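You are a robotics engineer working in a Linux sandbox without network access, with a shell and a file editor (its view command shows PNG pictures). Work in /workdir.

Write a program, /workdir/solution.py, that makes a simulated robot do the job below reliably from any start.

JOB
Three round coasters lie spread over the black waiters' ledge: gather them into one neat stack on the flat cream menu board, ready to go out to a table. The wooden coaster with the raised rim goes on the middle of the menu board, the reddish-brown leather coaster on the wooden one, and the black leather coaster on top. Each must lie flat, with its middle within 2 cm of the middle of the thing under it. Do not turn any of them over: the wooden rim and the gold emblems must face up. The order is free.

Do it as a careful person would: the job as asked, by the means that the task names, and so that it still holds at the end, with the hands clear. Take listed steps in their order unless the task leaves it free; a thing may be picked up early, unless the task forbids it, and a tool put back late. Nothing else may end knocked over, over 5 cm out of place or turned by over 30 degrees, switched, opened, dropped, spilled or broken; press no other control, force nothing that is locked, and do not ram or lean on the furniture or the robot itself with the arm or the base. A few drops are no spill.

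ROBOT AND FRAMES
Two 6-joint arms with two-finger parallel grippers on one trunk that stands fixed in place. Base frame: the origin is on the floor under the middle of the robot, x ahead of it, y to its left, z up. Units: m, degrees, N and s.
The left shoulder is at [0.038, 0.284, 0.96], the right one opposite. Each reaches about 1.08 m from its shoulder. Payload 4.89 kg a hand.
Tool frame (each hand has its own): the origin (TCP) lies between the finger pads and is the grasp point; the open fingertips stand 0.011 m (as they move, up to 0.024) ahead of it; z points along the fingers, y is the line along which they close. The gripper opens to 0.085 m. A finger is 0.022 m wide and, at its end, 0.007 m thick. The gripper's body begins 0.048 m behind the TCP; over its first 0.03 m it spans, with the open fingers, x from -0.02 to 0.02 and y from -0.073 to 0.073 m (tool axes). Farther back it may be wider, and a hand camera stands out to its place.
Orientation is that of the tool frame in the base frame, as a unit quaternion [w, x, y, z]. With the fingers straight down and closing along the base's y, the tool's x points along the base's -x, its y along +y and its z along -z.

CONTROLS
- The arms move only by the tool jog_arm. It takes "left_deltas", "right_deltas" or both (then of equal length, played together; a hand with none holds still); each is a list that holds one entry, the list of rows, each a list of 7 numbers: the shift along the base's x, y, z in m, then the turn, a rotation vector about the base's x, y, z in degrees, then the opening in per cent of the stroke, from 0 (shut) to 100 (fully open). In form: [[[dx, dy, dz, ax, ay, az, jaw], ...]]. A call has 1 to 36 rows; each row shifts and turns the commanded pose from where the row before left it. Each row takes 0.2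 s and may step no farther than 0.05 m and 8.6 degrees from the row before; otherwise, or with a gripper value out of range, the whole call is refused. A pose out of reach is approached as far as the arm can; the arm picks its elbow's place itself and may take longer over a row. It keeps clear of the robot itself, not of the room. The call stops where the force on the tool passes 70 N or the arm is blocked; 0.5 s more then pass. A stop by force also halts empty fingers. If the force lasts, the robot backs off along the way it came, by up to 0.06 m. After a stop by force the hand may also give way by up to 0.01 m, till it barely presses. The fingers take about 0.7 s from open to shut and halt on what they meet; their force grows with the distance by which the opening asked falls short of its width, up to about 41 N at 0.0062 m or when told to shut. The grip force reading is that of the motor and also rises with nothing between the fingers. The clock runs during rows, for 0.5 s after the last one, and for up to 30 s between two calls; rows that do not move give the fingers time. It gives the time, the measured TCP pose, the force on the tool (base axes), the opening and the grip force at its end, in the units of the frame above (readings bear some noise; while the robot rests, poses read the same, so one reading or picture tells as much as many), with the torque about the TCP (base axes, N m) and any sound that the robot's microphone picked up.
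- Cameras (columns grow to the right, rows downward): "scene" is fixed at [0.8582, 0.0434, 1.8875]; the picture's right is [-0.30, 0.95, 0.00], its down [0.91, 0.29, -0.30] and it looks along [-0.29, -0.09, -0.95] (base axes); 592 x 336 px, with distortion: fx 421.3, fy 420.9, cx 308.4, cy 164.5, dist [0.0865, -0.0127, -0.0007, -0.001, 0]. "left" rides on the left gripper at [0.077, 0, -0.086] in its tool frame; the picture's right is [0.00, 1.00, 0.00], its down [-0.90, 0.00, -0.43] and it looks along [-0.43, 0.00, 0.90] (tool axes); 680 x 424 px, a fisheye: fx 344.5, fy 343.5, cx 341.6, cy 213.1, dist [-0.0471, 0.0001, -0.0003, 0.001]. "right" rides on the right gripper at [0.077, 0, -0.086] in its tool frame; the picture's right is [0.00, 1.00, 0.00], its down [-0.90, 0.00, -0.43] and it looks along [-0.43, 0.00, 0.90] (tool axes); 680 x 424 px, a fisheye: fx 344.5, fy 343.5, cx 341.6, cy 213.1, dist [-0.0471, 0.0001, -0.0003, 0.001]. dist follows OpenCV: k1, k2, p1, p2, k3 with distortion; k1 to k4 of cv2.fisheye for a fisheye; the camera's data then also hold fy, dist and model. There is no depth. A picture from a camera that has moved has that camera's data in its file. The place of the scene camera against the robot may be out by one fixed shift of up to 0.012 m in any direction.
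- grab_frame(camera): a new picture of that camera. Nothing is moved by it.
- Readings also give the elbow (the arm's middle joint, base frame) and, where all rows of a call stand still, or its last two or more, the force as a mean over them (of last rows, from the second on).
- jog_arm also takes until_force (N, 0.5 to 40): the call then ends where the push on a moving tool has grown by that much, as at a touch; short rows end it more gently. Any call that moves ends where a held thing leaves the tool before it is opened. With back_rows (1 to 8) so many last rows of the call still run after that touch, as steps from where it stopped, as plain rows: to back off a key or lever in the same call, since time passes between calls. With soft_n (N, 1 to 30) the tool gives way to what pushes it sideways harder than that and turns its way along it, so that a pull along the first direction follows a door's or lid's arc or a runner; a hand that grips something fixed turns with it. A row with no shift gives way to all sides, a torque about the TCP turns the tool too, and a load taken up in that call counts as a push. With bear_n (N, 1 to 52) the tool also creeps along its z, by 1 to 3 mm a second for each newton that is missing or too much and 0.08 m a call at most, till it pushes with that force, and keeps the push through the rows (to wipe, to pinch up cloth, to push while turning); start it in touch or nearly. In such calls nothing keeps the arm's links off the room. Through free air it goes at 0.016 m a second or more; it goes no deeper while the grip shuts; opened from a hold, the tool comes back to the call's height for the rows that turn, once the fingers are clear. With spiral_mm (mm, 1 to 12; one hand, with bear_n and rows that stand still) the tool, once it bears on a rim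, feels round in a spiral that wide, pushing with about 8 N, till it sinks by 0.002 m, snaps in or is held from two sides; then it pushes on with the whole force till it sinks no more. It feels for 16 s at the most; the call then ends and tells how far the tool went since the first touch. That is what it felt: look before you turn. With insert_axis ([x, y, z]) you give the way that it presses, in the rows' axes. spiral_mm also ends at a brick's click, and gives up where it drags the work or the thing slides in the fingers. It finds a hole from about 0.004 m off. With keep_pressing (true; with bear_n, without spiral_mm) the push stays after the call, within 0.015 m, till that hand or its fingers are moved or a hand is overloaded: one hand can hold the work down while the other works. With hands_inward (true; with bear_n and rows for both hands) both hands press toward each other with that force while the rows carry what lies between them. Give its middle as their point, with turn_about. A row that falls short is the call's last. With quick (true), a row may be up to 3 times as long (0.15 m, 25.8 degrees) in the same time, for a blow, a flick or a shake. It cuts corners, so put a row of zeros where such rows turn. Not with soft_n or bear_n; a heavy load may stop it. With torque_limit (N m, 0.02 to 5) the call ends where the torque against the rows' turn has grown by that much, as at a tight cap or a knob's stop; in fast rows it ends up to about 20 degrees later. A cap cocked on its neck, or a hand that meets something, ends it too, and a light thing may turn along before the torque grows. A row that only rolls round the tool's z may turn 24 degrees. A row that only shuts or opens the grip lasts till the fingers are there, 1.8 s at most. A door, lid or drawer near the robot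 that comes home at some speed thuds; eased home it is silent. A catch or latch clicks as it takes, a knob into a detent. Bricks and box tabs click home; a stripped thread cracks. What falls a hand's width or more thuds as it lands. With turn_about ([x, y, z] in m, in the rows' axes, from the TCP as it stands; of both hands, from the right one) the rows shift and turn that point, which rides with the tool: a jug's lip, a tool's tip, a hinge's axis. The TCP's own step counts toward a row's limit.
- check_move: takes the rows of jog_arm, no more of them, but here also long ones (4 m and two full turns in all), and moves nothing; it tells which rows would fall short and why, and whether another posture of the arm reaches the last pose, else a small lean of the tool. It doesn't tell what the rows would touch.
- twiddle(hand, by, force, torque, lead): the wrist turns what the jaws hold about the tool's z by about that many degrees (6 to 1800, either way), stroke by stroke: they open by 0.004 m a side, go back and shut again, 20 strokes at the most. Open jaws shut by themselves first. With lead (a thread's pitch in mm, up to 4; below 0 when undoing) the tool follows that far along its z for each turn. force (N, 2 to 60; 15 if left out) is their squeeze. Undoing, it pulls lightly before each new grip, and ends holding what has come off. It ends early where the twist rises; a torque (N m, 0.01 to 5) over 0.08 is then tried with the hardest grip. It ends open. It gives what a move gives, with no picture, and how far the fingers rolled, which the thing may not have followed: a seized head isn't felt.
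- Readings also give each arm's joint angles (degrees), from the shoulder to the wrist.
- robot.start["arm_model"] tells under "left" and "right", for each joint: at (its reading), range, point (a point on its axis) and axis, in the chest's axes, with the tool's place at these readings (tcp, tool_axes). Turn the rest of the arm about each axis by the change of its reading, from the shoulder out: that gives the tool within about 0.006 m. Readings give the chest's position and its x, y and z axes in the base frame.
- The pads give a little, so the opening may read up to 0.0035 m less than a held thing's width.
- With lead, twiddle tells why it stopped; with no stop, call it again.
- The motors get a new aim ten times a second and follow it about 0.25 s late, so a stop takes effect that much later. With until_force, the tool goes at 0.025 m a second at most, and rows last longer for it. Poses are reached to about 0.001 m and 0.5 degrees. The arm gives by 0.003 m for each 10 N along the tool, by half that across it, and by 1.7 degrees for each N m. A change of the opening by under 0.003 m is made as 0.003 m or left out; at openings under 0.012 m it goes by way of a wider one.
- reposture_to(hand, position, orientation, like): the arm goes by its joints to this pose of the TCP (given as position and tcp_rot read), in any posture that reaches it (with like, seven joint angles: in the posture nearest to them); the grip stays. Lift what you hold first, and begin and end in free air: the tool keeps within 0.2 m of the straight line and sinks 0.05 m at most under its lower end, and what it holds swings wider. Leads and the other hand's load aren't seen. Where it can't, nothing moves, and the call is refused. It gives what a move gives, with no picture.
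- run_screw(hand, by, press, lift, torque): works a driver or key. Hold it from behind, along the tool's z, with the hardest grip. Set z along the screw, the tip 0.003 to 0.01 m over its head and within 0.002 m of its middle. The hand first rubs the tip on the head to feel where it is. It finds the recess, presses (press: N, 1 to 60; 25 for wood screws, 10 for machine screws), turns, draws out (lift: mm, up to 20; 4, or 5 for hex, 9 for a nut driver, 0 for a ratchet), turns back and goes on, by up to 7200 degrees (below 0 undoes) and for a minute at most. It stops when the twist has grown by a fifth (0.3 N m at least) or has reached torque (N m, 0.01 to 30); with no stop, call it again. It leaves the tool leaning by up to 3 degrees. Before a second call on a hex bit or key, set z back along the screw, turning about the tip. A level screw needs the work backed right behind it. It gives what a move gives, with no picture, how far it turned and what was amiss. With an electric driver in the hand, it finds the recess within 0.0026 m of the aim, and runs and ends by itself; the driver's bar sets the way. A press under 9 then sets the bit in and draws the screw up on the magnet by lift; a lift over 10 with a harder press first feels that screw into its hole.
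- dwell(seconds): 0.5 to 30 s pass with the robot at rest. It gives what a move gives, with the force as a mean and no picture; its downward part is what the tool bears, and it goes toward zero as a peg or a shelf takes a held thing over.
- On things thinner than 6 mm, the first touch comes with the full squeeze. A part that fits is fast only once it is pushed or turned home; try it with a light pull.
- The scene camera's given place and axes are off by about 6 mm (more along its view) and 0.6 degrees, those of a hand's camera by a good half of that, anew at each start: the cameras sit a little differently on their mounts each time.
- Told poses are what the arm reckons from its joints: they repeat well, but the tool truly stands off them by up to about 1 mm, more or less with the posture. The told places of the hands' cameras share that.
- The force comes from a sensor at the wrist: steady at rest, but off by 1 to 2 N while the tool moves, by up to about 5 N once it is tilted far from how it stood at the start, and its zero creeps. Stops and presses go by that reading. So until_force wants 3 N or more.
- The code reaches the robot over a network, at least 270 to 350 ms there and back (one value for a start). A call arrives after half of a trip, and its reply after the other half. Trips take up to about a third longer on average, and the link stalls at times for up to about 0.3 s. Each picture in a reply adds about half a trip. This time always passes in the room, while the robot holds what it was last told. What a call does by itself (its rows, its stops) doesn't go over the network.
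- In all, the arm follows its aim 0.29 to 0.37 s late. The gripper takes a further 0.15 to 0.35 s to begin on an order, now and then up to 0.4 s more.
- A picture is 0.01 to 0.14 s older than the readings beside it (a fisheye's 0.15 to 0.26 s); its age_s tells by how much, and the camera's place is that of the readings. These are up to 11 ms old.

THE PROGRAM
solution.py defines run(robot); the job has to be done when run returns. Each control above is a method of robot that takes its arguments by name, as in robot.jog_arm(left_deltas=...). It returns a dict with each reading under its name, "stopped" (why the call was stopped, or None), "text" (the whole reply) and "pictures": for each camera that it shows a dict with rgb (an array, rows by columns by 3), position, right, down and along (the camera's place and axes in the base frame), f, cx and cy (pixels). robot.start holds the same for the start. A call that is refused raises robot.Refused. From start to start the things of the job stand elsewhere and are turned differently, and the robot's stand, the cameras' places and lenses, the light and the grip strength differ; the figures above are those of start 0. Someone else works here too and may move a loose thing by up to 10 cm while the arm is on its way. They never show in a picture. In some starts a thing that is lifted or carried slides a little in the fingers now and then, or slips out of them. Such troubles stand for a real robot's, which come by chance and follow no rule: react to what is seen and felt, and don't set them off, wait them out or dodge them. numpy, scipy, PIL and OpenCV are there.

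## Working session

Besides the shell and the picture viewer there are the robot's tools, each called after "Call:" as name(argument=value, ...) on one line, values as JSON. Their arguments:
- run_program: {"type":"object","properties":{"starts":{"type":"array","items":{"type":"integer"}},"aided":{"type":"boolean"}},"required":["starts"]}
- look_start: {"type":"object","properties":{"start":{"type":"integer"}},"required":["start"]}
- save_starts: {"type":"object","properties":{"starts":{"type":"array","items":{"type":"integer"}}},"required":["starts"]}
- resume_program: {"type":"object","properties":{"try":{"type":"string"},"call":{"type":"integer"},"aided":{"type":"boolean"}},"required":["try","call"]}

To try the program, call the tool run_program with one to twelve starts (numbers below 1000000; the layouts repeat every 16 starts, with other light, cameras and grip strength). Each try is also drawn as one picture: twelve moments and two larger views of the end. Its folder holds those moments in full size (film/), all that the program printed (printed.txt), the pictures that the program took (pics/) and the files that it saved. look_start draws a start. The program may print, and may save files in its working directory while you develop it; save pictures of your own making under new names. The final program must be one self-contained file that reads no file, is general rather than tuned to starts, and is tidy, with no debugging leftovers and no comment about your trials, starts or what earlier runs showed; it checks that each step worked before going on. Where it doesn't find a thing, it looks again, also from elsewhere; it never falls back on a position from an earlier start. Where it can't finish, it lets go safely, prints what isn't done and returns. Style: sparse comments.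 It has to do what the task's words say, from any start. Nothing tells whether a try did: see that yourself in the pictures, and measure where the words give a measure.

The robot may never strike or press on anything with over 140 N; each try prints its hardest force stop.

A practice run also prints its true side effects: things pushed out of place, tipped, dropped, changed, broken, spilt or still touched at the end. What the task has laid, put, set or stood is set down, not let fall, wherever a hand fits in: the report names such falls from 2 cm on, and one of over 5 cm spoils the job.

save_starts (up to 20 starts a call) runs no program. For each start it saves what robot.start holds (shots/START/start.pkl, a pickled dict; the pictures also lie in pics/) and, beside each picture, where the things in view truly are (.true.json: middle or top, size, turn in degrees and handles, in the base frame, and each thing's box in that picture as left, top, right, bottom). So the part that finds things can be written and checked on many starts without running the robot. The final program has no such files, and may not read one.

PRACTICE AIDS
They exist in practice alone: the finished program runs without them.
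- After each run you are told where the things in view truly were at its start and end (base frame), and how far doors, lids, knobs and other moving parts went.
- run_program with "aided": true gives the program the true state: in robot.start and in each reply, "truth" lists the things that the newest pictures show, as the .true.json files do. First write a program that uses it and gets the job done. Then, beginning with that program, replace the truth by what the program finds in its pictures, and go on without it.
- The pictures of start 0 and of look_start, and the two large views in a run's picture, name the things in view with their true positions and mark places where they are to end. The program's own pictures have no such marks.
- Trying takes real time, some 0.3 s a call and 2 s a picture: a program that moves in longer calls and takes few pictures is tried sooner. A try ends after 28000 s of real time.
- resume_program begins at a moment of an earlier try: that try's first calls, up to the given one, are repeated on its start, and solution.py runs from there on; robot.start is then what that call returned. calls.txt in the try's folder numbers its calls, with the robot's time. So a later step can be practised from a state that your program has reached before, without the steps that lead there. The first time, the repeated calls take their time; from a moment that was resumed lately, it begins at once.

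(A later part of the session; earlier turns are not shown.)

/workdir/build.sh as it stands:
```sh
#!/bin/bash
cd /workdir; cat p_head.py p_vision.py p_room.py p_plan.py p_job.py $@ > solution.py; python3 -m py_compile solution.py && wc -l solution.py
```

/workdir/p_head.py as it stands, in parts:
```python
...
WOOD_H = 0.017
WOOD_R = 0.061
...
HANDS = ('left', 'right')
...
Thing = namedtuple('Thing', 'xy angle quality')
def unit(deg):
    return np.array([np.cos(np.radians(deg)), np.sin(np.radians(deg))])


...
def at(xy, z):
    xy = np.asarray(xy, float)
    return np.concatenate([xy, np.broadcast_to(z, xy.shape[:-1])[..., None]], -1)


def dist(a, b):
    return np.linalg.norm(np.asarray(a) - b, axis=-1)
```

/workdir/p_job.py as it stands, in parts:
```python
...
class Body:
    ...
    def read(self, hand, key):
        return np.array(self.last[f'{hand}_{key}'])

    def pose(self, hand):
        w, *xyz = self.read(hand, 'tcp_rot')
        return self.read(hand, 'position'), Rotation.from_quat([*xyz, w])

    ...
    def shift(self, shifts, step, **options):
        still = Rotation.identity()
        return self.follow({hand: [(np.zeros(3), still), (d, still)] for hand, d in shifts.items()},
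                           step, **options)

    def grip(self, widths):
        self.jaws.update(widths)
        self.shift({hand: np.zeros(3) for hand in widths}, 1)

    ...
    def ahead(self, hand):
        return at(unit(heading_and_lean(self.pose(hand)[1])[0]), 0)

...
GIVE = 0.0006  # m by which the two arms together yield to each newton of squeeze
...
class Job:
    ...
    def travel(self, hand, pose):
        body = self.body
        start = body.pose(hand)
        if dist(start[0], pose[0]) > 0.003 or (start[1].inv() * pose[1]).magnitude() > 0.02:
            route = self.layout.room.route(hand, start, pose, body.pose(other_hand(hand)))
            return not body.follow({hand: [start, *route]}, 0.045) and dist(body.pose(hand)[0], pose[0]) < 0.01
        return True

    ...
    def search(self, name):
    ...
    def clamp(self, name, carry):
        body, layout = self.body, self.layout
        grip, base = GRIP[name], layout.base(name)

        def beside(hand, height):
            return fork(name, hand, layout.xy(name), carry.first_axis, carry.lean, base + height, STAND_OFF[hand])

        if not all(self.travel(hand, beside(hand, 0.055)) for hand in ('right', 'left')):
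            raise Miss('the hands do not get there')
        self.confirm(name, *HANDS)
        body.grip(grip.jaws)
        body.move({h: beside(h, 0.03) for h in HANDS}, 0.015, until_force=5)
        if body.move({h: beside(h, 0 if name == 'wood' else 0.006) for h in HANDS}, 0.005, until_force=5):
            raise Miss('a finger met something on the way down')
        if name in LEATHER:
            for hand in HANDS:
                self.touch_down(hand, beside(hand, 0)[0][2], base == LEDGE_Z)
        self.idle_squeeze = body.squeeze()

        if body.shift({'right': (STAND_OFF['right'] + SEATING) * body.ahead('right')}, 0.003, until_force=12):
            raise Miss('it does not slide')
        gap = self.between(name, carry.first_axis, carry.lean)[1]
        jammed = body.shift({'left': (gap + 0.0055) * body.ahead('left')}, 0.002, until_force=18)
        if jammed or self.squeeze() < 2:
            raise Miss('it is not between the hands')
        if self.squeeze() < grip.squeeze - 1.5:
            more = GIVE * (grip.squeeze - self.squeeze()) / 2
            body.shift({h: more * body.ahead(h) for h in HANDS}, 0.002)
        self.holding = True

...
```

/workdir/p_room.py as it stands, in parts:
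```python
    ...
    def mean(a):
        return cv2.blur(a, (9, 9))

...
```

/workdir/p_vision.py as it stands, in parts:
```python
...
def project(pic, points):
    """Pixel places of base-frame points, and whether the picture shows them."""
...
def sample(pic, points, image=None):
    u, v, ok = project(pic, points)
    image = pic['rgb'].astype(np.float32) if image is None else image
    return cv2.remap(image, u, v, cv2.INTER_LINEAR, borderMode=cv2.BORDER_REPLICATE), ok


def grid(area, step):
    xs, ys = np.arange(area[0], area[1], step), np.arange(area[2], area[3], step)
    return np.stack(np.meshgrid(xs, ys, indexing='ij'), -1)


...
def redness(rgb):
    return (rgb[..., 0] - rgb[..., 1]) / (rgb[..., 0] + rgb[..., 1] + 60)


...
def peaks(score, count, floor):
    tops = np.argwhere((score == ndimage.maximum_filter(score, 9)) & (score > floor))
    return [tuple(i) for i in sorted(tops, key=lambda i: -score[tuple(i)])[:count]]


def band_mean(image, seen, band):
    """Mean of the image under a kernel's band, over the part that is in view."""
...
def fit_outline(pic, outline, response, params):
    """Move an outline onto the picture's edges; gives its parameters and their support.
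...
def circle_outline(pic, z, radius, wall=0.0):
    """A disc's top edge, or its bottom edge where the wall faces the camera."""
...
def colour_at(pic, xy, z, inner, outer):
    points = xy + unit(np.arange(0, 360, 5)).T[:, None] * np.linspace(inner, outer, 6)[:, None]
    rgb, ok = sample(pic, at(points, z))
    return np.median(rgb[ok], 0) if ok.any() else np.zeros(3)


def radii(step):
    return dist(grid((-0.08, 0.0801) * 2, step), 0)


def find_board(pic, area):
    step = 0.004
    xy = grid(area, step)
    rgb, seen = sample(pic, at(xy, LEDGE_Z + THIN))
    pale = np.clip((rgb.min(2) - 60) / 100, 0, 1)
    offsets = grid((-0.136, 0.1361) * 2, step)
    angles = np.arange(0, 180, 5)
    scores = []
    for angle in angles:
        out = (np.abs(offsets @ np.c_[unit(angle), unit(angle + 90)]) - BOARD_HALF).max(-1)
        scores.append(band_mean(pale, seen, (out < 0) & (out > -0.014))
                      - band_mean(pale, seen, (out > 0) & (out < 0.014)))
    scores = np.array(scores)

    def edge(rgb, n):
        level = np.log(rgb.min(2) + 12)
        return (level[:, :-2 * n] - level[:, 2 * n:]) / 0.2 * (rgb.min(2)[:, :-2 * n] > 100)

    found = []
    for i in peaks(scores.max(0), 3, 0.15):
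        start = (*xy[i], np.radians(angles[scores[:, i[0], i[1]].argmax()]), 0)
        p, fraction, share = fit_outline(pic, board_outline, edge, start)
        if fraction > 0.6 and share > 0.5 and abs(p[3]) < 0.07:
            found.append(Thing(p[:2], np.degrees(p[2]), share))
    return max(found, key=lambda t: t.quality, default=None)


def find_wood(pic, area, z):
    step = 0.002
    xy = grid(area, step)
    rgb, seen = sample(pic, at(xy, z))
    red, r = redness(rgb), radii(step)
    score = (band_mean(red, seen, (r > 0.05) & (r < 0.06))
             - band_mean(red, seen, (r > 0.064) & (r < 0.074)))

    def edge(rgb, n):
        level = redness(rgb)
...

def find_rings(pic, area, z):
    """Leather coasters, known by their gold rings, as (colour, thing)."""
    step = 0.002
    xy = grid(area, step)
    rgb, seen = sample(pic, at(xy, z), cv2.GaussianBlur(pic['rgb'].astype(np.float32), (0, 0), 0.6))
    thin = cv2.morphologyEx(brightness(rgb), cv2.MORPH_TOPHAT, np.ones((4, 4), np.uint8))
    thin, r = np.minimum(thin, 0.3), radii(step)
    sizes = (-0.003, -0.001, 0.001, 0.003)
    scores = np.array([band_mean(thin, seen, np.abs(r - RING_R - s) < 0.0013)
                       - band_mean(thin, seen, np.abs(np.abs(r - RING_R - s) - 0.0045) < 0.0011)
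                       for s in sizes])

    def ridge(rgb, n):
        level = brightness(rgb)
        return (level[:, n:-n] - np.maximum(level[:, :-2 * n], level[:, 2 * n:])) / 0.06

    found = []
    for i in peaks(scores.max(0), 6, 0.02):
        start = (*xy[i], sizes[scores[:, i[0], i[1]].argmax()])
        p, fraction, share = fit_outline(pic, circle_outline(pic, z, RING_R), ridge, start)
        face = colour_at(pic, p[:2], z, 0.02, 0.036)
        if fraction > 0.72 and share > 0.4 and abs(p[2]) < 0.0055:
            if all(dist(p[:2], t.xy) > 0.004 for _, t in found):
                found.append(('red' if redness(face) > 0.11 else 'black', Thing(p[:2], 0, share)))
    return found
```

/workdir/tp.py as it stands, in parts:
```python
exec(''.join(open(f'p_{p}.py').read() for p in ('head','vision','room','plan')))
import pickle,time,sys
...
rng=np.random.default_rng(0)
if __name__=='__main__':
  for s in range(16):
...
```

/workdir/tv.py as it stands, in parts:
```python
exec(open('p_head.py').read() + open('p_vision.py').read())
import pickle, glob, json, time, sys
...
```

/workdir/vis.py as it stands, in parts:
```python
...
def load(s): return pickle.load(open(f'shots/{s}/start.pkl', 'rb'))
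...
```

```bash
cd /workdir && python3 - <<'E'
s=open('p_job.py').read()
s=s.replace("""        if not all(self.travel(hand, beside(hand, 0.055)) for hand in ('right', 'left')):
""","""        nearest_first = sorted(HANDS, key=lambda h: dist(body.pose(h)[0], beside(h, 0)[0]))
        if not all(self.travel(hand, beside(hand, 0.055)) for hand in nearest_first):
""")
open('p_job.py','w').write(s)
E
sed -n '22,123p' runs/019_start13/trace.txt | grep -v "travel\|truth" | sed 's/ Tz[-0-9.]*//g; s/ g[0-9.]*//g' | cut -c1-175
```

```text
   pic6 right wood[0.881,-0.227]q0.74
42 drag:913 r [0.8536,-0.2379,1.0534] F[0.1,-0.8,0.3] o0.0
46 drag:915 r [0.8815,-0.2267,1.002] F[0.,-0.3,0.3] o0.0
48 drag:916 r [0.882,-0.2267,0.9923] F[-0.1,-0.7,1.3] o0.0 STOP stopped in row 8 (right hand): the force on the tool changed
50 drag:918 r [0.882,-0.2267,0.9922] F[-0.2,-0.8,3.9] o0.0
54 drag:922 r [0.8142,-0.1967,0.9922] F[2.,-1.8,4.7] o0.0
56 drag:923 r [0.814,-0.1956,1.0023] F[-0.3,-1.,0.5] o0.0
58 let_go:886 r [0.8046,-0.1985,1.0043] F[0.5,-1.,0.7] o0.0
59 let_go:887 r [0.8044,-0.1985,1.0303] F[-0.5,-1.1,0.1] o0.0
61 let_go:888 l [0.4496,0.4496,1.2202] F[0.,0.,0.7] o0.0853 | r [0.8044,-0.1985,1.0302] F[-0.4,-1.2,0.2] o0.0853
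   pic7 right board[0.658,0.004]q0.95 wood[0.815,-0.201]q0.67
   PLAN wood at [0.8149,-0.201] Carry(lean=15, first_axis=np.int64(-60), last_axis=np.int64(-60))
   pic8 left wood[0.821,-0.198]q0.93
   pic9 right board[0.654,0.002]q0.51 wood[0.814,-0.197]q0.86
79 clamp:939 l [0.7644,-0.1136,1.036] F[0.2,0.8,1.5] o0.0244 | r [0.8528,-0.2677,1.0314] F[0.4,-1.3,-0.8] o0.0664
81 clamp:940 l [0.7674,-0.1112,1.0126] F[-0.2,0.8,2.] o0.0244 | r [0.8562,-0.2644,1.0059] F[0.,-1.4,-0.3] o0.0664
84 clamp:941 l [0.7672,-0.11,0.9826] F[-0.2,0.5,1.6] o0.0244 | r [0.8561,-0.2657,0.9758] F[-0.3,-1.6,-0.5] o0.0664
86 clamp:948 r [0.8426,-0.2417,0.976] F[0.2,-1.8,-0.6] o0.0664
89 clamp:951 l [0.7739,-0.1214,0.9824] F[-1.5,2.9,1.] o0.0244
91 clamp:956 l [0.775,-0.1225,0.9824] F[-6.5,7.2,2.5] o0.0244 | r [0.8433,-0.2431,0.9765] F[6.3,-8.2,-0.4] o0.0672
92 play:985 l [0.7743,-0.1224,0.9896] F[-5.5,7.4,0.4] o0.0244 | r [0.8433,-0.2427,0.9839] F[5.1,-8.2,-1.7] o0.0672
95 play:985 l [0.7298,-0.0668,0.9938] F[-6.,7.2,0.4] o0.0244 | r [0.7986,-0.1869,0.9883] F[6.,-8.7,-0.3] o0.0672
   pic10 scene red[0.519,0.134]q0.88 wood[0.777,-0.128]q0.74
100 play:985 l [0.6191,0.0742,0.993] F[-5.7,6.8,0.8] o0.0244 | r [0.6883,-0.0456,0.988] F[6.1,-8.7,-0.7] o0.0672
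   pic11 scene red[0.519,0.134]q0.85 black[0.756,0.206]q1.00 wood[0.665,0.014]q0.62
103 let_go:882 l [0.6197,0.074,0.9864] F[-2.4,3.2,0.8] o0.0244 | r [0.6894,-0.0463,0.9804] F[1.5,-3.9,-1.4] o0.0664 STOP stopped in row 6 (left hand): the force on the tool ch
105 let_go:886 l [0.6158,0.0812,0.9888] F[-0.1,0.2,1.1] o0.0244 | r [0.6933,-0.0541,0.9832] F[-0.2,-1.2,-0.4] o0.0664
107 let_go:887 l [0.6158,0.0811,1.029] F[0.3,0.3,1.1] o0.0244 | r [0.6934,-0.0541,1.0293] F[-0.5,-1.7,-1.] o0.0664
109 let_go:888 l [0.6158,0.0812,1.0294] F[0.4,0.5,0.9] o0.0853 | r [0.6934,-0.0541,1.0295] F[-0.5,-1.5,-0.9] o0.0853
   pic12 left red[0.512,0.129]q0.44 black[0.746,0.201]q1.00 board[0.656,0.009]q0.74 wood[0.658,0.011]q0.93
   pic13 scene black[0.756,0.206]q1.00 board[0.664,0.012]q0.71 wood[0.666,0.013]q0.62
   pic14 left red[0.51,0.13]q1.00 board[0.654,0.011]q0.53 wood[0.657,0.009]q0.64
   PLAN red at [0.5103,0.13] Carry(lean=1, first_axis=np.int64(-120), last_axis=np.int64(-120))
   pic15 left red[0.514,0.128]q1.00
   pic16 right red[0.509,0.129]q1.00 wood[0.647,0.016]q0.47
135 clamp:939 l [0.5512,0.2001,1.0285] F[-0.5,-0.3,0.2] o0.0183 | r [0.4777,0.0742,1.0272] F[-0.2,-1.1,-0.8] o0.0444
137 clamp:940 l [0.5517,0.1992,1.0047] F[-0.2,-0.1,0.7] o0.0183 | r [0.4796,0.0725,1.0028] F[-0.1,0.,-0.5] o0.0444
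139 clamp:941 l [0.5529,0.199,0.9805] F[0.,-0.5,0.4] o0.0183 | r [0.4799,0.0738,0.9779] F[-0.3,-0.7,0.2] o0.0444
141 touch_down:965 l [0.5526,0.1987,0.9747] F[-0.2,-0.2,1.2] o0.0183 STOP stopped in row 5 (left hand): the force on the tool changed 
142 touch_down:969 l [0.5526,0.1987,0.9747] F[-0.1,-0.3,1.1] o0.0183
144 touch_down:965 r [0.4798,0.0738,0.9713] F[0.,-1.,0.7] o0.0444 STOP stopped in row 6 (right hand): the force on the tool changed
146 touch_down:969 r [0.4798,0.0738,0.9713] F[0.1,-0.9,0.1] o0.0444
149 clamp:948 r [0.4937,0.0962,0.9716] F[0.,-0.7,-0.9] o0.0444
151 clamp:951 l [0.5473,0.1894,0.9748] F[3.,6.6,0.] o0.0183
153 play:985 l [0.5477,0.1894,0.9869] F[2.8,5.9,0.1] o0.0183 | r [0.4935,0.0949,0.9824] F[-3.,-7.1,-0.9] o0.0444
155 play:985 l [0.556,0.181,0.9869] F[2.3,7.1,0.4] o0.0183 | r [0.5013,0.0865,0.982] F[-3.3,-6.7,-0.5] o0.0444
   pic17 scene black[0.756,0.206]q1.00 board[0.664,0.012]q0.77
160 play:985 l [0.6847,0.0602,1.0035] F[2.9,5.7,0.3] o0.0183 | r [0.6305,-0.0347,0.9997] F[-3.9,-6.3,-0.8] o0.0444
   pic18 scene black[0.756,0.206]q0.72
163 let_go:882 l [0.6853,0.06,0.996] F[1.,2.9,0.7] o0.0183 | r [0.6309,-0.0348,0.9921] F[-1.8,-4.,0.7] o0.0448 STOP stopped in row 6 (right hand): the force on the tool change
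165 let_go:886 l [0.6888,0.0668,0.9981] F[-0.4,-0.5,-0.1] o0.0183 | r [0.6269,-0.0417,0.9944] F[0.9,0.2,-0.5] o0.0444
166 let_go:887 l [0.6884,0.0669,1.0301] F[-0.3,-0.3,0.1] o0.0183 | r [0.6268,-0.0418,1.0301] F[0.1,-0.7,-0.3] o0.0444
169 let_go:888 l [0.6885,0.067,1.0301] F[-0.5,0.1,0.2] o0.0853 | r [0.6268,-0.0415,1.0301] F[-0.2,-0.6,-0.5] o0.0848
   pic19 left black[0.746,0.201]q1.00 red[0.657,0.012]q1.00 board[0.656,0.009]q0.73 wood[0.658,0.011]q0.92
   pic20 scene red[0.666,0.015]q0.84 black[0.756,0.206]q1.00 board[0.664,0.012]q0.68
   pic21 left black[0.745,0.203]q1.00 board[0.656,0.012]q0.64 wood[0.658,0.013]q1.00
   PLAN black at [0.7452,0.2028] Drag(name='black', spot=array([0.728, 0.164]), hand='right', heading=20)
   pic22 right black[0.748,0.201]q1.00
196 drag:913 r [0.7178,0.1932,1.0399] F[-0.3,-0.1,0.5] o0.0
199 drag:915 r [0.7501,0.2022,0.9889] F[-0.2,0.1,0.6] o0.0
202 drag:916 r [0.7496,0.202,0.9793] F[-0.4,-0.6,1.] o0.0 STOP stopped in row 8 (right hand): the force on the tool changed
203 drag:918 r [0.7497,0.202,0.9793] F[-0.7,-0.5,3.4] o0.0
206 drag:922 r [0.7301,0.1646,0.9793] F[0.2,-0.3,4.1] o0.0
208 drag:923 r [0.7302,0.1644,0.9893] F[-0.1,-0.3,-0.2] o0.0
210 let_go:886 r [0.7207,0.1612,0.9914] F[0.4,-0.9,0.2] o0.0
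212 let_go:887 r [0.7204,0.1609,1.0298] F[-0.3,-0.4,0.3] o0.0
214 let_go:888 l [0.4503,0.4505,1.2199] F[-0.2,-0.3,0.5] o0.0853 | r [0.7205,0.1609,1.0298] F[0.,-0.4,0.1] o0.0853
   pic23 left red[0.658,0.014]q1.00 black[0.726,0.165]q1.00 board[0.656,0.011]q0.51 wood[0.659,0.012]q0.83
```

```bash
cd /workdir && python3 - <<'E'
s=open('p_job.py').read()
s=s.replace("""        jammed = body.shift({'left': (gap + 0.0055) * body.ahead('left')}, 0.002, until_force=18)
""","""        close = gap + 0.0013 + GIVE * grip.squeeze
        jammed = body.shift({'left': close * body.ahead('left')}, 0.002, until_force=20)
""")
open('p_job.py','w').write(s)
E
./build.sh p_debug.py
cat > chk.py <<'E'
import sys,re,glob
for d in sorted(glob.glob(f'runs/{sys.argv[1]}_*')):
    t=open(d+'/trace.txt').read().split('\n')
    big=0; 
    for l in t:
        for m in re.finditer(r'F\[([^\]]*)\]',l):
            f=sum(float(x)**2 for x in m.group(1).split(','))**.5
            if f>big: big,bl=f,l
    odd=[l[:170] for l in t if 'STOP' in l and not re.search('touch_down|let_go|drag',l.split()[1])]
    tilts=sorted({m for l in t for m in re.findall(r'(\w+)\[[^\]]*\]tilt(\d+)',l)})
    print(d, f'maxF {big:.0f} {bl.split()[1]}', 'tilts',tilts, *odd)
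E
```

```text
1068 solution.py
```

Call:
run_program(starts=[48,49,50,51,52,53,54,55], aided=true)

```text
start 48: the program ran to its end; ended at 296 s after 126 calls; force stops 0; side effects: none; picture: runs/020_start48/film.png
truly, at the start (base frame, m): wooden coaster middle [0.796, -0.229, 0.958], turned -62.0 degrees; menu board middle [0.634, -0.062, 0.952], turned -140.0 degrees; coaster middle [0.585, 0.166, 0.952], turned 50.0 degrees; coaster middle [0.709, 0.247, 0.952], turned -63.0 degrees; steel straw middle [0.896, -0.06, 1.047], turned -18.0 degrees; steel straw middle [0.908, -0.04, 1.035], turned -50.0 degrees; steel straw middle [0.949, -0.116, 1.047], turned -140.0 degrees; steel straw middle [0.959, -0.127, 1.06], turned -41.0 degrees; steel straw middle [0.903, 0.023, 1.051], turned -42.0 degrees; steel straw middle [0.965, -0.093, 1.039], turned -9.0 degrees
truly, at the end (base frame, m): wooden coaster middle [0.633, -0.062, 0.962], turned -67.0 degrees; menu board middle [0.634, -0.062, 0.952], turned -140.0 degrees; coaster middle [0.632, -0.06, 0.973], turned 50.0 degrees; coaster middle [0.631, -0.057, 0.977], turned -64.0 degrees
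Done: the wooden coaster on the menu board.
Done: the reddish-brown coaster on the wooden coaster.
Done: the black coaster on the reddish-brown coaster.

start 49: the program ran to its end; ended at 328 s after 138 calls; force stops 0; side effects: none; picture: runs/020_start49/film.png
truly, at the start (base frame, m): wooden coaster middle [0.886, -0.213, 0.958], turned 5.0 degrees; menu board middle [0.794, 0.039, 0.952], turned -101.0 degrees; coaster middle [0.556, 0.115, 0.952], turned 81.0 degrees; coaster middle [0.648, 0.19, 0.952], turned 37.0 degrees
truly, at the end (base frame, m): wooden coaster middle [0.792, 0.035, 0.962], turned 9.0 degrees; menu board middle [0.794, 0.039, 0.952], turned -101.0 degrees; coaster middle [0.793, 0.036, 0.973], turned 82.0 degrees; coaster middle [0.792, 0.037, 0.977], turned 36.0 degrees
Done: the wooden coaster on the menu board.
Done: the reddish-brown coaster on the wooden coaster.
Done: the black coaster on the reddish-brown coaster.

start 50: the program ran to its end; ended at 322 s after 137 calls; force stops 0; side effects: none; picture: runs/020_start50/film.png
truly, at the start (base frame, m): wooden coaster middle [0.83, -0.263, 0.958], turned -4.0 degrees; menu board middle [0.67, -0.086, 0.952], turned -24.0 degrees; coaster middle [0.738, 0.109, 0.952], turned -160.0 degrees; coaster middle [0.467, 0.073, 0.952], turned -81.0 degrees
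truly, at the end (base frame, m): wooden coaster middle [0.667, -0.089, 0.962], turned -24.0 degrees; menu board middle [0.67, -0.086, 0.952], turned -24.0 degrees; coaster middle [0.666, -0.087, 0.973], turned -161.0 degrees; coaster middle [0.663, -0.087, 0.977], turned -82.0 degrees
black coaster: its top is not felt where it should be; looking again
Done: the wooden coaster on the menu board.
Done: the reddish-brown coaster on the wooden coaster.
Done: the black coaster on the reddish-brown coaster.

start 51: the program ran to its end; ended at 333 s after 138 calls; force stops 0; side effects: none; picture: runs/020_start51/film.png
truly, at the start (base frame, m): wooden coaster middle [0.846, -0.158, 0.958], turned -36.0 degrees; menu board middle [0.665, -0.004, 0.952], turned -128.0 degrees; coaster middle [0.472, 0.132, 0.952], turned 73.0 degrees; coaster middle [0.686, 0.239, 0.952], turned 34.0 degrees
truly, at the end (base frame, m): wooden coaster middle [0.659, -0.003, 0.962], turned -40.0 degrees; menu board middle [0.665, -0.004, 0.952], turned -128.0 degrees; coaster middle [0.66, -0.002, 0.973], turned 73.0 degrees; coaster middle [0.661, 0.0, 0.977], turned 35.0 degrees
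Done: the wooden coaster on the menu board.
Done: the reddish-brown coaster on the wooden coaster.
Done: the black coaster on the reddish-brown coaster.

start 52: the program ran to its end; ended at 278 s after 115 calls; force stops 0; side effects: none; picture: runs/020_start52/film.png
truly, at the start (base frame, m): wooden coaster middle [0.913, -0.22, 0.958], turned -19.0 degrees; menu board middle [0.83, 0.025, 0.952], turned -51.0 degrees; coaster middle [0.547, 0.093, 0.952], turned -143.0 degrees; coaster middle [0.78, 0.18, 0.952], turned -65.0 degrees
truly, at the end (base frame, m): wooden coaster middle [0.913, -0.22, 0.958], turned -19.0 degrees; menu board middle [0.83, 0.025, 0.952], turned -51.0 degrees; coaster middle [0.547, 0.093, 0.952], turned -143.0 degrees; coaster middle [0.78, 0.18, 0.952], turned -65.0 degrees
wooden coaster: it is no longer where it was; looking again
wooden coaster: it is no longer where it was; looking again
wooden coaster: it is no longer where it was; looking again
wooden coaster: it is no longer where it was; looking again
wooden coaster: it is no longer where it was; looking again
wooden coaster: it is no longer where it was; looking again
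wooden coaster: it is no longer where it was; looking again
wooden coaster: it is no longer where it was; looking again
wooden coaster: it is no longer where it was; looking again
wooden coaster: it is no longer where it was; looking again
Giving up: the wooden coaster did not get to its place.
NOT done: the wooden coaster on the menu board.
NOT done: the reddish-brown coaster on the wooden coaster.
NOT done: the black coaster on the reddish-brown coaster.

start 53: the program ran to its end; ended at 255 s after 108 calls; force stops 0; side effects: none; picture: runs/020_start53/film.png
truly, at the start (base frame, m): wooden coaster middle [0.811, -0.121, 0.958], turned -106.0 degrees; menu board middle [0.668, 0.039, 0.952], turned 45.0 degrees; coaster middle [0.747, 0.177, 0.952], turned -26.0 degrees; coaster middle [0.78, 0.322, 0.952], turned -128.0 degrees; steel straw middle [0.973, 0.122, 1.059], turned -46.0 degrees; steel straw middle [0.961, 0.106, 1.051], turned -42.0 degrees; sake bottle middle [0.955, 0.601, 1.062], turned -45.0 degrees
truly, at the end (base frame, m): wooden coaster middle [0.669, 0.04, 0.962], turned -100.0 degrees; menu board middle [0.668, 0.039, 0.952], turned 45.0 degrees; coaster middle [0.666, 0.04, 0.973], turned -29.0 degrees; coaster middle [0.662, 0.04, 0.977], turned -129.0 degrees
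Done: the wooden coaster on the menu board.
Done: the reddish-brown coaster on the wooden coaster.
Done: the black coaster on the reddish-brown coaster.

start 54: the program ran to its end; ended at 242 s after 108 calls; force stops 0; side effects: none; picture: runs/020_start54/film.png
truly, at the start (base frame, m): wooden coaster middle [0.848, -0.149, 0.958], turned -17.0 degrees; menu board middle [0.727, 0.034, 0.952], turned 75.0 degrees; coaster middle [0.558, 0.132, 0.952], turned -171.0 degrees; coaster middle [0.8, 0.194, 0.952], turned -44.0 degrees
truly, at the end (base frame, m): wooden coaster middle [0.726, 0.034, 0.962], turned -19.0 degrees; menu board middle [0.727, 0.034, 0.952], turned 75.0 degrees; coaster middle [0.727, 0.036, 0.973], turned -173.0 degrees; coaster middle [0.727, 0.04, 0.977], turned -44.0 degrees
Done: the wooden coaster on the menu board.
Done: the reddish-brown coaster on the wooden coaster.
Done: the black coaster on the reddish-brown coaster.

start 55: the program ran to its end; ended at 370 s after 154 calls; force stops 0; side effects: none; picture: runs/020_start55/film.png
truly, at the start (base frame, m): wooden coaster middle [0.801, -0.241, 0.958], turned 112.0 degrees; menu board middle [0.782, 0.071, 0.952], turned -161.0 degrees; coaster middle [0.493, 0.156, 0.952], turned -46.0 degrees; coaster middle [0.713, 0.306, 0.952], turned -41.0 degrees
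truly, at the end (base frame, m): wooden coaster middle [0.785, 0.072, 0.962], turned 106.0 degrees; menu board middle [0.782, 0.071, 0.952], turned -161.0 degrees; coaster middle [0.784, 0.071, 0.973], turned -48.0 degrees; coaster middle [0.782, 0.07, 0.977], turned -42.0 degrees
wooden coaster: its top is not felt where it should be; looking again
Done: the wooden coaster on the menu board.
Done: the reddish-brown coaster on the wooden coaster.
Done: the black coaster on the reddish-brown coaster.
```

```bash
cd /workdir && python3 chk.py 020; sed -n 1,32p runs/020_start52/trace.txt | cut -c1-170; echo; grep -B7 -A7 "let_go" runs/020_start55/trace.txt | sed -n 1,18p | cut -c1-150; cat mont.py | head -30
```

```text
runs/020_start48 maxF 11 clamp:958 tilts [('wood', '5')]
runs/020_start49 maxF 10 play:987 tilts [('coas', '1'), ('wood', '1')]
runs/020_start50 maxF 11 clamp:958 tilts [('coas', '1'), ('wood', '1')]
runs/020_start51 maxF 11 clamp:958 tilts [('coas', '1')]
runs/020_start52 maxF 2 let_go:888 tilts []
runs/020_start53 maxF 10 play:987 tilts [('coas', '1'), ('wood', '1'), ('wood', '4')]
runs/020_start54 maxF 10 play:987 tilts [('coas', '1'), ('wood', '1')]
runs/020_start55 maxF 10 clamp:958 tilts [('coas', '1'), ('wood', '1')]
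   pic-1  black[0.779,0.166]q0.97 red[0.544,0.078]q1.00 board[0.829,0.011]q1.00
   pic-1  red[0.539,0.093]q1.00
   pic-1  
4 travel:806 l [0.4495,0.4498,1.2208] F[0.6,-0.3,0.6] Tz-0.03 o0.0853 g0.1
7 travel:806 r [0.4505,-0.4498,1.2201] F[-0.6,-0.9,0.4] Tz0.00 o0.0853 g0.0
   truth wood[0.913,-0.22,0.958] menu[0.83,0.025,0.952] coas[0.547,0.093,0.952] coas[0.78,0.18,0.952]
   pic0 scene black[0.779,0.166]q0.97 red[0.544,0.078]q1.00 board[0.829,0.011]q1.00 wood[0.913,-0.236]q1.00
12 travel:806 r [0.794,-0.1746,1.3288] F[-0.9,0.6,-0.1] Tz-0.09 o0.0853 g0.1
   truth wood[0.913,-0.22,0.958] menu[0.83,0.025,0.952] coas[0.547,0.093,0.952] coas[0.78,0.18,0.952]
14 travel:806 r [0.7946,-0.1352,1.3296] F[-0.9,0.2,0.7] Tz-0.06 o0.0853 g0.1
   truth wood[0.913,-0.22,0.958] menu[0.83,0.025,0.952] coas[0.547,0.093,0.952] coas[0.78,0.18,0.952]
16 travel:806 r [0.7938,-0.1154,1.3275] F[-0.5,0.3,-0.3] Tz-0.03 o0.0853 g0.0
   truth wood[0.913,-0.22,0.958] menu[0.83,0.025,0.952] coas[0.547,0.093,0.952] coas[0.78,0.18,0.952]
23 travel:806 r [0.4498,-0.4497,1.221] F[-0.2,0.7,0.5] Tz0.02 o0.0853 g0.0
27 travel:806 l [0.7386,0.0585,1.1562] F[0.7,-0.4,0.8] Tz-0.01 o0.0853 g0.2
   truth wood[0.913,-0.22,0.958] menu[0.83,0.025,0.952] coas[0.547,0.093,0.952] coas[0.78,0.18,0.952]
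   pic4 left black[0.775,0.181]q1.00 board[0.824,0.028]q0.92
   truth wood[0.913,-0.22,0.958] menu[0.83,0.025,0.952] coas[0.547,0.093,0.952] coas[0.78,0.18,0.952]
   pic5 scene board[0.829,0.011]q1.00
33 travel:806 l [0.4497,0.4492,1.2209] F[0.9,-0.6,0.2] Tz-0.03 o0.0853 g0.0
37 travel:806 r [0.8123,-0.2577,1.1542] F[-1.,0.1,0.5] Tz-0.02 o0.0853 g0.1
   truth wood[0.913,-0.22,0.958] menu[0.83,0.025,0.952] coas[0.547,0.093,0.952] coas[0.78,0.18,0.952]
   pic6 right wood[0.904,-0.221]q0.78
   PLAN wood at [0.904,-0.2211] Drag(name='wood', spot=array([ 0.812, -0.16 ]), hand='right', heading=20)
40 travel:806 r [0.8777,-0.2314,1.0541] F[-0.6,0.7,0.7] Tz-0.06 o0.0853 g0.0
   truth wood[0.913,-0.22,0.958] menu[0.83,0.025,0.952] coas[0.547,0.093,0.952] coas[0.78,0.18,0.952]
   pic7 right 
43 let_go:888 l [0.4499,0.4491,1.2209] F[0.3,-0.1,0.6] Tz-0.02 o0.0853 g0.1 | r [0.8778,-0.2313,1.054] F[-0.4,0.6,0.8] Tz-0.06 o0.0853 g0.2
47 travel:806 r [0.4495,-0.4506,1.2204] F[0.3,-0.6,0.4] Tz0.00 o0.0853 g0.1
52 travel:806 l [0.7329,0.0746,1.1547] F[0.5,0.,0.6] Tz-0.04 o0.0853 g0.1
   truth wood[0.913,-0.22,0.958] menu[0.83,0.025,0.952] coas[0.547,0.093,0.952] coas[0.78,0.18,0.952]
   pic8 left black[0.775,0.181]q1.00 board[0.824,0.028]q0.85

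   PLAN wood at [0.7975,-0.2403] Drag(name='wood', spot=array([ 0.692, -0.136]), hand='right', heading=20)
37 travel:806 r [0.7706,-0.2497,1.0541] F[0.7,1.1,-0.6] Tz-0.01 o0.0851 g0.0
   truth wood[0.801,-0.241,0.958] menu[0.782,0.071,0.952] coas[0.493,0.156,0.952] coas[0.713,0.306,0.952]
   pic6 right wood[0.796,-0.24]q0.68
40 drag:913 r [0.7712,-0.2498,1.0537] F[0.1,1.8,-0.1] Tz-0.07 o0.0 g19.5
44 drag:915 r [0.7976,-0.2404,1.0011] F[0.9,1.7,-0.3] Tz-0.04 o0.0 g18.9
47 drag:916 r [0.7979,-0.2403,0.9849] F[0.8,1.7,-0.3] Tz-0.03 o0.0 g18.6
49 let_go:886 r [0.7888,-0.2427,0.9867] F[1.,1.9,-0.9] Tz-0.06 o0.0 g18.2
50 let_go:887 r [0.7888,-0.2429,1.0297] F[0.9,1.4,-0.6] Tz-0.05 o0.0 g18.5
53 let_go:888 l [0.4499,0.4499,1.2199] F[0.2,-0.1,-0.2] Tz-0.01 o0.0851 g0.1 | r [0.7887,-0.2432,1.0295] F[0.7,1.8,-0.8] Tz-0.05 o0.0851 g0.0
57 travel:806 r [0.4492,-0.45,1.2202] F[0.,0.3,0.2] Tz0.01 o0.0851 g0.0
61 travel:806 l [0.7377,0.0943,1.1332] F[-0.3,0.,-0.3] Tz-0.01 o0.0851 g0.2
   truth wood[0.876,-0.228,0.958] menu[0.782,0.071,0.952] coas[0.493,0.156,0.952] coas[0.713,0.306,0.952]
   pic7 left board[0.785,0.071]q0.98
   truth wood[0.876,-0.228,0.958] menu[0.782,0.071,0.952] coas[0.493,0.156,0.952] coas[0.713,0.306,0.952]
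   pic8 scene board[0.779,0.072]q0.87
67 travel:806 l [0.4501,0.4501,1.2198] F[0.2,0.2,-0.4] Tz-0.02 o0.0851 g0.1
--
import sys
from PIL import Image, ImageDraw
out, cols, *fs = sys.argv[1:]
cols=int(cols)
ims=[Image.open(f).convert('RGB') for f in fs]
w=max(i.width for i in ims); h=max(i.height for i in ims)
W=Image.new('RGB',(w*cols,h*((len(ims)+cols-1)//cols)))
for k,(im,f) in enumerate(zip(ims,fs)):
    ImageDraw.Draw(im).text((5,5),f[-34:],fill='yellow')
    W.paste(im,(w*(k%cols),h*(k//cols)))
W.save(out)
```

```bash
cd /workdir && cat > pv.py <<'E'
import sys,pickle
from PIL import Image
import numpy as np
L=pickle.load(open(f'runs/{sys.argv[1]}/pics.pkl','rb'))
ims=[L[int(i)][1][L[int(i)][0]]['rgb'] for i in sys.argv[2:]]
W=Image.new('RGB',(680*min(2,len(ims)),424*((len(ims)+1)//2)))
for k,a in enumerate(ims): W.paste(Image.fromarray(a),(680*(k%2),424*(k//2)))
W.save('v/pv.png')
E
python3 pv.py 020_start52 6 7
```

```text
(no output)
```

View /workdir/v/pv.png

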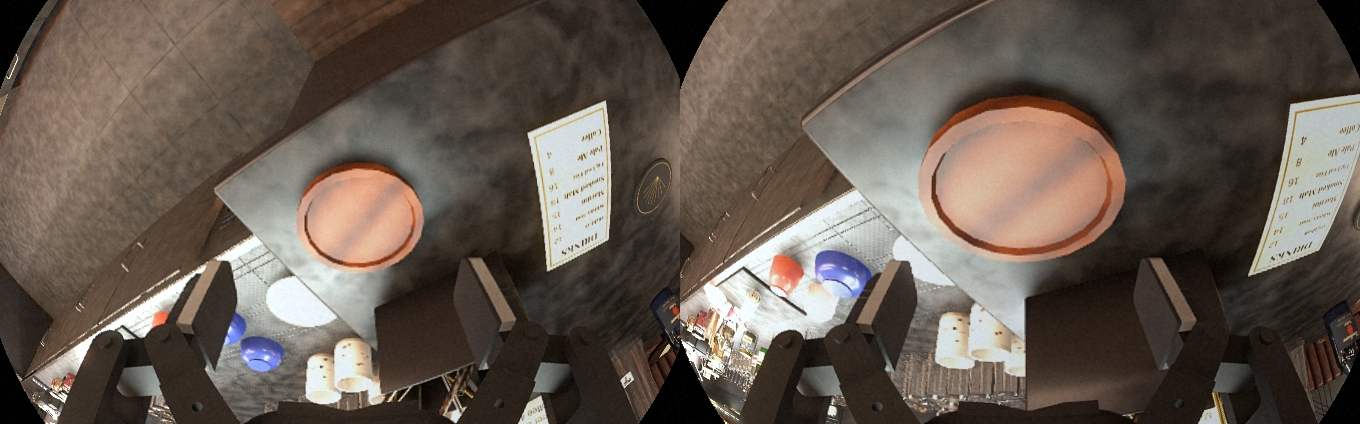

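```bash
cd /workdir && cat > tw.py <<'E'
exec(''.join(open(f'p_{p}.py').read() for p in ('head','vision','room','plan')))
import pickle,glob,sys
def load(pattern):
    for d in sorted(glob.glob(pattern)):
        try: L=pickle.load(open(d+'/pics.pkl','rb'))
        except Exception: continue
        for i,(cam,pics,truth) in enumerate(L):
            if truth: yield d,i,cam,pics[cam],truth
if __name__=='__main__':
  rows=[]
  for d,i,cam,pic,truth in load('runs/0[12][0-9]_*'):
    w=[t for t in truth if t['name']=='wooden coaster']
    if not w: continue
    c=np.array(w[0]['centre']); z=c[2]+0.0085
    vis=project(pic,at(c[:2]+unit(np.arange(0,360,10)).T*WOOD_R,z))[2].mean()
    if vis<0.7 or cam=='scene': continue
    def edge(rgb, n):
        level = redness(rgb)
        return (level[:, :-2 * n] - level[:, 2 * n:]) / 0.04
    p,fr,sh=fit_outline(pic,circle_outline(pic,z,WOOD_R-0.0005,WOOD_H),edge,(*c[:2],0))
    f=find_wood(pic,(c[:2,None]+(-0.2,0.2)).ravel(),z)
    rim=colour_at(pic,p[:2],z,0.052,0.058); out=colour_at(pic,p[:2],z,0.07,0.08)
    rows.append((f is not None,d[5:],i,cam,round(vis,2),round(fr,2),round(sh,2),round(p[2],4),round(float(redness(rim)),3),round(float(redness(out)),3),rim.round()))
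  print(len(rows),sum(r[0] for r in rows))
  for r in rows:
    if not r[0] and not ('start52' in r[1] and r[2]>12): print(*r[1:])
  print(np.percentile([r[8] for r in rows],[0,5,25,50]), np.percentile([r[9] for r in rows],[0,5,50,95,100]))
E
python3 tw.py
```

```text
184 174
020_start50 29 right 0.81 0.8 0.57 0.0001 0.091 0.053 [203. 164. 147.]
020_start52 11 right 1.0 0.94 0.94 -0.0012 0.124 0.004 [225. 169. 145.]
020_start55 14 right 0.94 0.97 0.78 0.0065 0.233 0.073 [200. 113.  75.]
[0.089   0.12415 0.162   0.1775 ] [-0.013   -0.00885  0.02     0.096    0.144  ]
```

```bash
cd /workdir && cat > tw2.py <<'E'
from tw import *
def edge(rgb, n):
    level = redness(rgb)
    return (level[:, :-2 * n] - level[:, 2 * n:]) / 0.04
for run,idx,c in (('020_start52',7,(0.904,-0.2211)),('020_start52',11,(0.904,-0.2211))):
  for d,i,cam,pic,truth in load('runs/'+run):
    if i!=idx: continue
    z=0.967; area=(np.array(c)[:,None]+(-0.2,0.2)).ravel(); step=0.002
    xy = grid(area, step); rgb, seen = sample(pic, at(xy, z)); red, r = redness(rgb), radii(step)
    score = (band_mean(red, seen, (r > 0.05) & (r < 0.06)) - band_mean(red, seen, (r > 0.064) & (r < 0.074)))
    for k in peaks(score,6,0.03):
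        p,fr,sh=fit_outline(pic,circle_outline(pic,z,WOOD_R-0.0005,WOOD_H),edge,(*xy[k],0))
        print(i,xy[k].round(3),score[k].round(3),p.round(4),round(fr,2),round(sh,2),redness(colour_at(pic,p[:2],z,0.052,0.058)))
E
python3 tw2.py
```

```text
7 [ 0.902 -0.221] 0.156 [ 0.9048 -0.2212 -0.0062] 0.75 0.75 0.15557076
7 [ 1.088 -0.357] 0.108 [ 1.0929 -0.3619 -0.0015] 0.2 0.1 0.15239052
7 [ 1.024 -0.421] 0.057 [ 1.0329 -0.4225 -0.0055] 0.08 0.08 0.16354331
7 [ 1.102 -0.407] 0.056 [ 1.102  -0.4071  0.    ] 0.0 0.0 0.026076766
7 [ 1.094 -0.421] 0.054 [ 1.094  -0.4211  0.    ] 0.0 0.0 0.07438675
7 [ 1.1   -0.087] 0.039 [ 1.1017 -0.0783  0.0033] 0.15 0.12 0.08902308
11 [ 0.902 -0.221] 0.159 [ 0.9045 -0.2213 -0.0065] 0.78 0.78 0.15215787
11 [ 1.086 -0.355] 0.089 [ 1.0902e+00 -3.5700e-01  7.0000e-04] 0.17 0.08 0.13427366
11 [ 1.022 -0.421] 0.062 [ 1.0228 -0.4272  0.0029] 0.09 0.08 0.090710826
11 [ 1.09  -0.421] 0.054 [ 1.09   -0.4211  0.    ] 0.0 0.0 0.08721738
11 [ 1.098 -0.407] 0.054 [ 1.098  -0.4071  0.    ] 0.0 0.0 0.023216764
11 [ 1.098 -0.085] 0.04 [ 1.0944 -0.083   0.0024] 0.1 0.08 0.0930846
```

```bash
cd /workdir && python3 - <<'E'
s=open('p_vision.py').read()
old=s[s.index("    def edge(rgb, n):\n        level = redness(rgb)"):s.index("def find_rings")]
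new='''    found = []
    for i in peaks(score, 4, 0.03):
        # Glare pales the rim's top; with the colour capped, its darker inner wall makes no edge.
        cap = 0.8 * redness(colour_at(pic, xy[i], z, 0.046, 0.056))

        def edge(rgb, n):
            level = np.minimum(redness(rgb), cap)
            return (level[:, :-2 * n] - level[:, 2 * n:]) / 0.03

        outline = circle_outline(pic, z, WOOD_R - 0.0005, WOOD_H)
        p, fraction, share = fit_outline(pic, outline, edge, (*xy[i], 0))
        rim = colour_at(pic, p[:2], z, 0.052, 0.058)
        if fraction > 0.6 and share > 0.35 and abs(p[2]) < 0.006 and redness(rim) > 0.07:
            found.append(Thing(p[:2], 0, share))
    return max(found, key=lambda t: t.quality, default=None)


'''
open('p_vision.py','w').write(s.replace(old,new))
E
cat > tw3.py <<'E'
from tw import *
O={}; exec(''.join(open(f'old/p_{p}.py').read() for p in ('head','vision')),O)
E={'old':[], 'new':[]}; rng=np.random.default_rng(0); n=0
for d,i,cam,pic,truth in load('runs/0[12][0-9]_*'):
    w=[t for t in truth if t['name']=='wooden coaster']
    if not w or ('start52' in d and i>12 and '020' in d): continue
    c=np.array(w[0]['centre']); z=c[2]+0.0085
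    vis=project(pic,at(c[:2]+unit(np.arange(0,360,10)).T*WOOD_R,z))[2].mean()
    if vis<0.7: continue
    area=(c[:2,None]+rng.uniform(-0.01,0.01,(2,1))+(-0.2,0.2)).ravel()
    r=[]
    for k,f in (('old',O['find_wood']),('new',find_wood)):
        t=f(pic,area,z); e=dist(t.xy,c[:2])*1000 if t else np.nan
        E[k].append((cam=='scene',e,t.quality if t else np.nan)); r.append(e)
    if cam!='scene' and (np.isnan(r[1]) or r[1]>7): print(d[5:],i,cam,np.round(r,1),round(vis,2))
for k,v in E.items():
    v=np.array(v)
    for sc in (0,1):
        e=v[v[:,0]==sc]; print(k,'scene' if sc else 'hand',len(e),'missed',np.isnan(e[:,1]).sum(),'err',np.nanpercentile(e[:,1],[50,90,100]).round(1),'q',np.nanpercentile(e[:,2],[5,50]).round(2))
E
python3 tw3.py; cat tv.py | head -40
```

```text
012_start5 31 left [3.9 nan] 0.94
012_start5 33 left [ 3. nan] 1.0
012_start5 40 left [ 3. nan] 1.0
019_start13 16 right [11.5  7.3] 0.75
019_start5 6 left [8.4 8. ] 1.0
019_start5 27 left [4.1 nan] 1.0
019_start5 47 left [3.8 nan] 1.0
020_start48 7 right [6.9 7. ] 0.92
020_start48 28 left [2.7 nan] 1.0
020_start49 30 left [3.4 nan] 1.0
020_start50 32 left [ 3. nan] 1.0
020_start51 9 right [7.  7.5] 0.92
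020_start51 18 right [3.1 nan] 0.92
020_start51 30 left [4.3 nan] 1.0
020_start53 19 left [7.6 nan] 1.0
020_start53 26 left [2.5 nan] 1.0
020_start54 20 left [1.4 nan] 0.86
020_start54 26 left [2.1 nan] 1.0
020_start55 9 right [1.6 nan] 1.0
020_start55 11 right [5.3 nan] 1.0
020_start55 14 right [nan nan] 0.94
020_start55 35 left [3.4 nan] 1.0
old hand 168 missed 6 err [ 3.1  6.6 11.5] q [0.63 0.85]
old scene 117 missed 52 err [ 5.8  8.8 16.2] q [0.66 0.76]
new hand 168 missed 18 err [3.  4.8 8. ] q [0.64 0.9 ]
new scene 117 missed 51 err [ 5.7  8.1 11.2] q [0.63 0.78]
exec(open('p_head.py').read() + open('p_vision.py').read())
import pickle, glob, json, time, sys
DEBUG = [0]
def data():
    for s in sorted(glob.glob('shots/*'), key=lambda s: int(s.split('/')[1])):
        st = pickle.load(open(s + '/start.pkl', 'rb'))
        T = sum([json.load(open(f'{s}/pics/000_{c}.true.json'))['things'] for c in st['pictures']], [])
        for c, p in st['pictures'].items(): yield f'{s}/{c}', p, T
    for f in sorted(glob.glob('runs/*/log.pkl')):
        log = pickle.load(open(f, 'rb'))
        for k, (tag, pics, T) in enumerate(log):
            for c, p in pics.items(): yield f'{f[5:-8]}/{k}{tag}/{c}', p, T
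def vis_share(p, c, r):
    return project(p, at(np.array(c[:2]) + unit(np.arange(0, 360, 10)).T * r, c[2]))[2].mean()
if __name__ == '__main__':
  rows = []; errs = {}; t0 = time.time(); n = 0
  for name, p, T in data():
    n += 1
    T = list({(t['name'], tuple(t['centre'])): t for t in T}.values())
    del DEBUG[1:]
    res = {'menu board': [find_board(p, AREA)], 'wooden coaster': [find_wood(p, AREA, 0.967)], 'coaster': [t for _, t in find_rings(p, AREA, 0.954)]}
    for k, fs in res.items():
        fs = [f for f in fs if f]; ts = [t for t in T if t['name'] == k]
        for f in fs:
            e = min([dist(f.xy, t['centre'][:2]) for t in ts], default=9)
            if e > (0.04 if 'scene' in name else 0.015): print('FALSE', name, k, f, round(e, 3))
            else: errs.setdefault((k, 'scene' in name), []).append(e)
        for t in ts:
            v = vis_share(p, t['centre'], 0.08 if 'menu' in k else 0.05)
            if v > 0.8 and not any(dist(f.xy, t['centre'][:2]) < 0.04 for f in fs): print('MISS', name, k, t['centre'], round(v, 2), 'range', dist(t['centre'], p['position']).round(2))
    for q, fr, sh, face, ring in DEBUG[1:]:
        ts = [t for t in T if t['name'] == 'coaster' and dist(q[:2], t['centre'][:2]) < 0.035]
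        rows.append((name, len(ts), fr, sh, q[2], face, ring))
  for k, e in errs.items(): print(k, len(e), np.mean(e).round(4), np.max(e).round(4))
  print((time.time() - t0) / n)
  pickle.dump(rows, open('v/rows.pkl', 'wb'))
```

```bash
cd /workdir && sed -i 's/cap = 0.8 \* redness(colour_at(pic, xy\[i\], z, 0.046, 0.056))/cap = max(0.09, 0.9 * redness(colour_at(pic, xy[i], z, 0.051, 0.057)))/' p_vision.py && python3 tw3.py; python3 pv.py 020_start55 14 9 35 11
```

```text
012_start5 33 left [ 3. nan] 1.0
019_start13 16 right [11.5 11. ] 0.75
019_start5 6 left [8.4 8. ] 1.0
019_start5 27 left [4.1 nan] 1.0
020_start51 9 right [7.  7.2] 0.92
020_start52 11 right [nan 8.5] 1.0
020_start53 19 left [7.6 nan] 1.0
020_start55 9 right [1.6 nan] 1.0
020_start55 14 right [nan nan] 0.94
old hand 168 missed 6 err [ 3.1  6.6 11.5] q [0.63 0.85]
old scene 117 missed 52 err [ 5.8  8.8 16.2] q [0.66 0.76]
new hand 168 missed 5 err [ 3.2  4.9 11. ] q [0.64 0.91]
new scene 117 missed 48 err [ 5.7  8.6 16. ] q [0.64 0.78]
```

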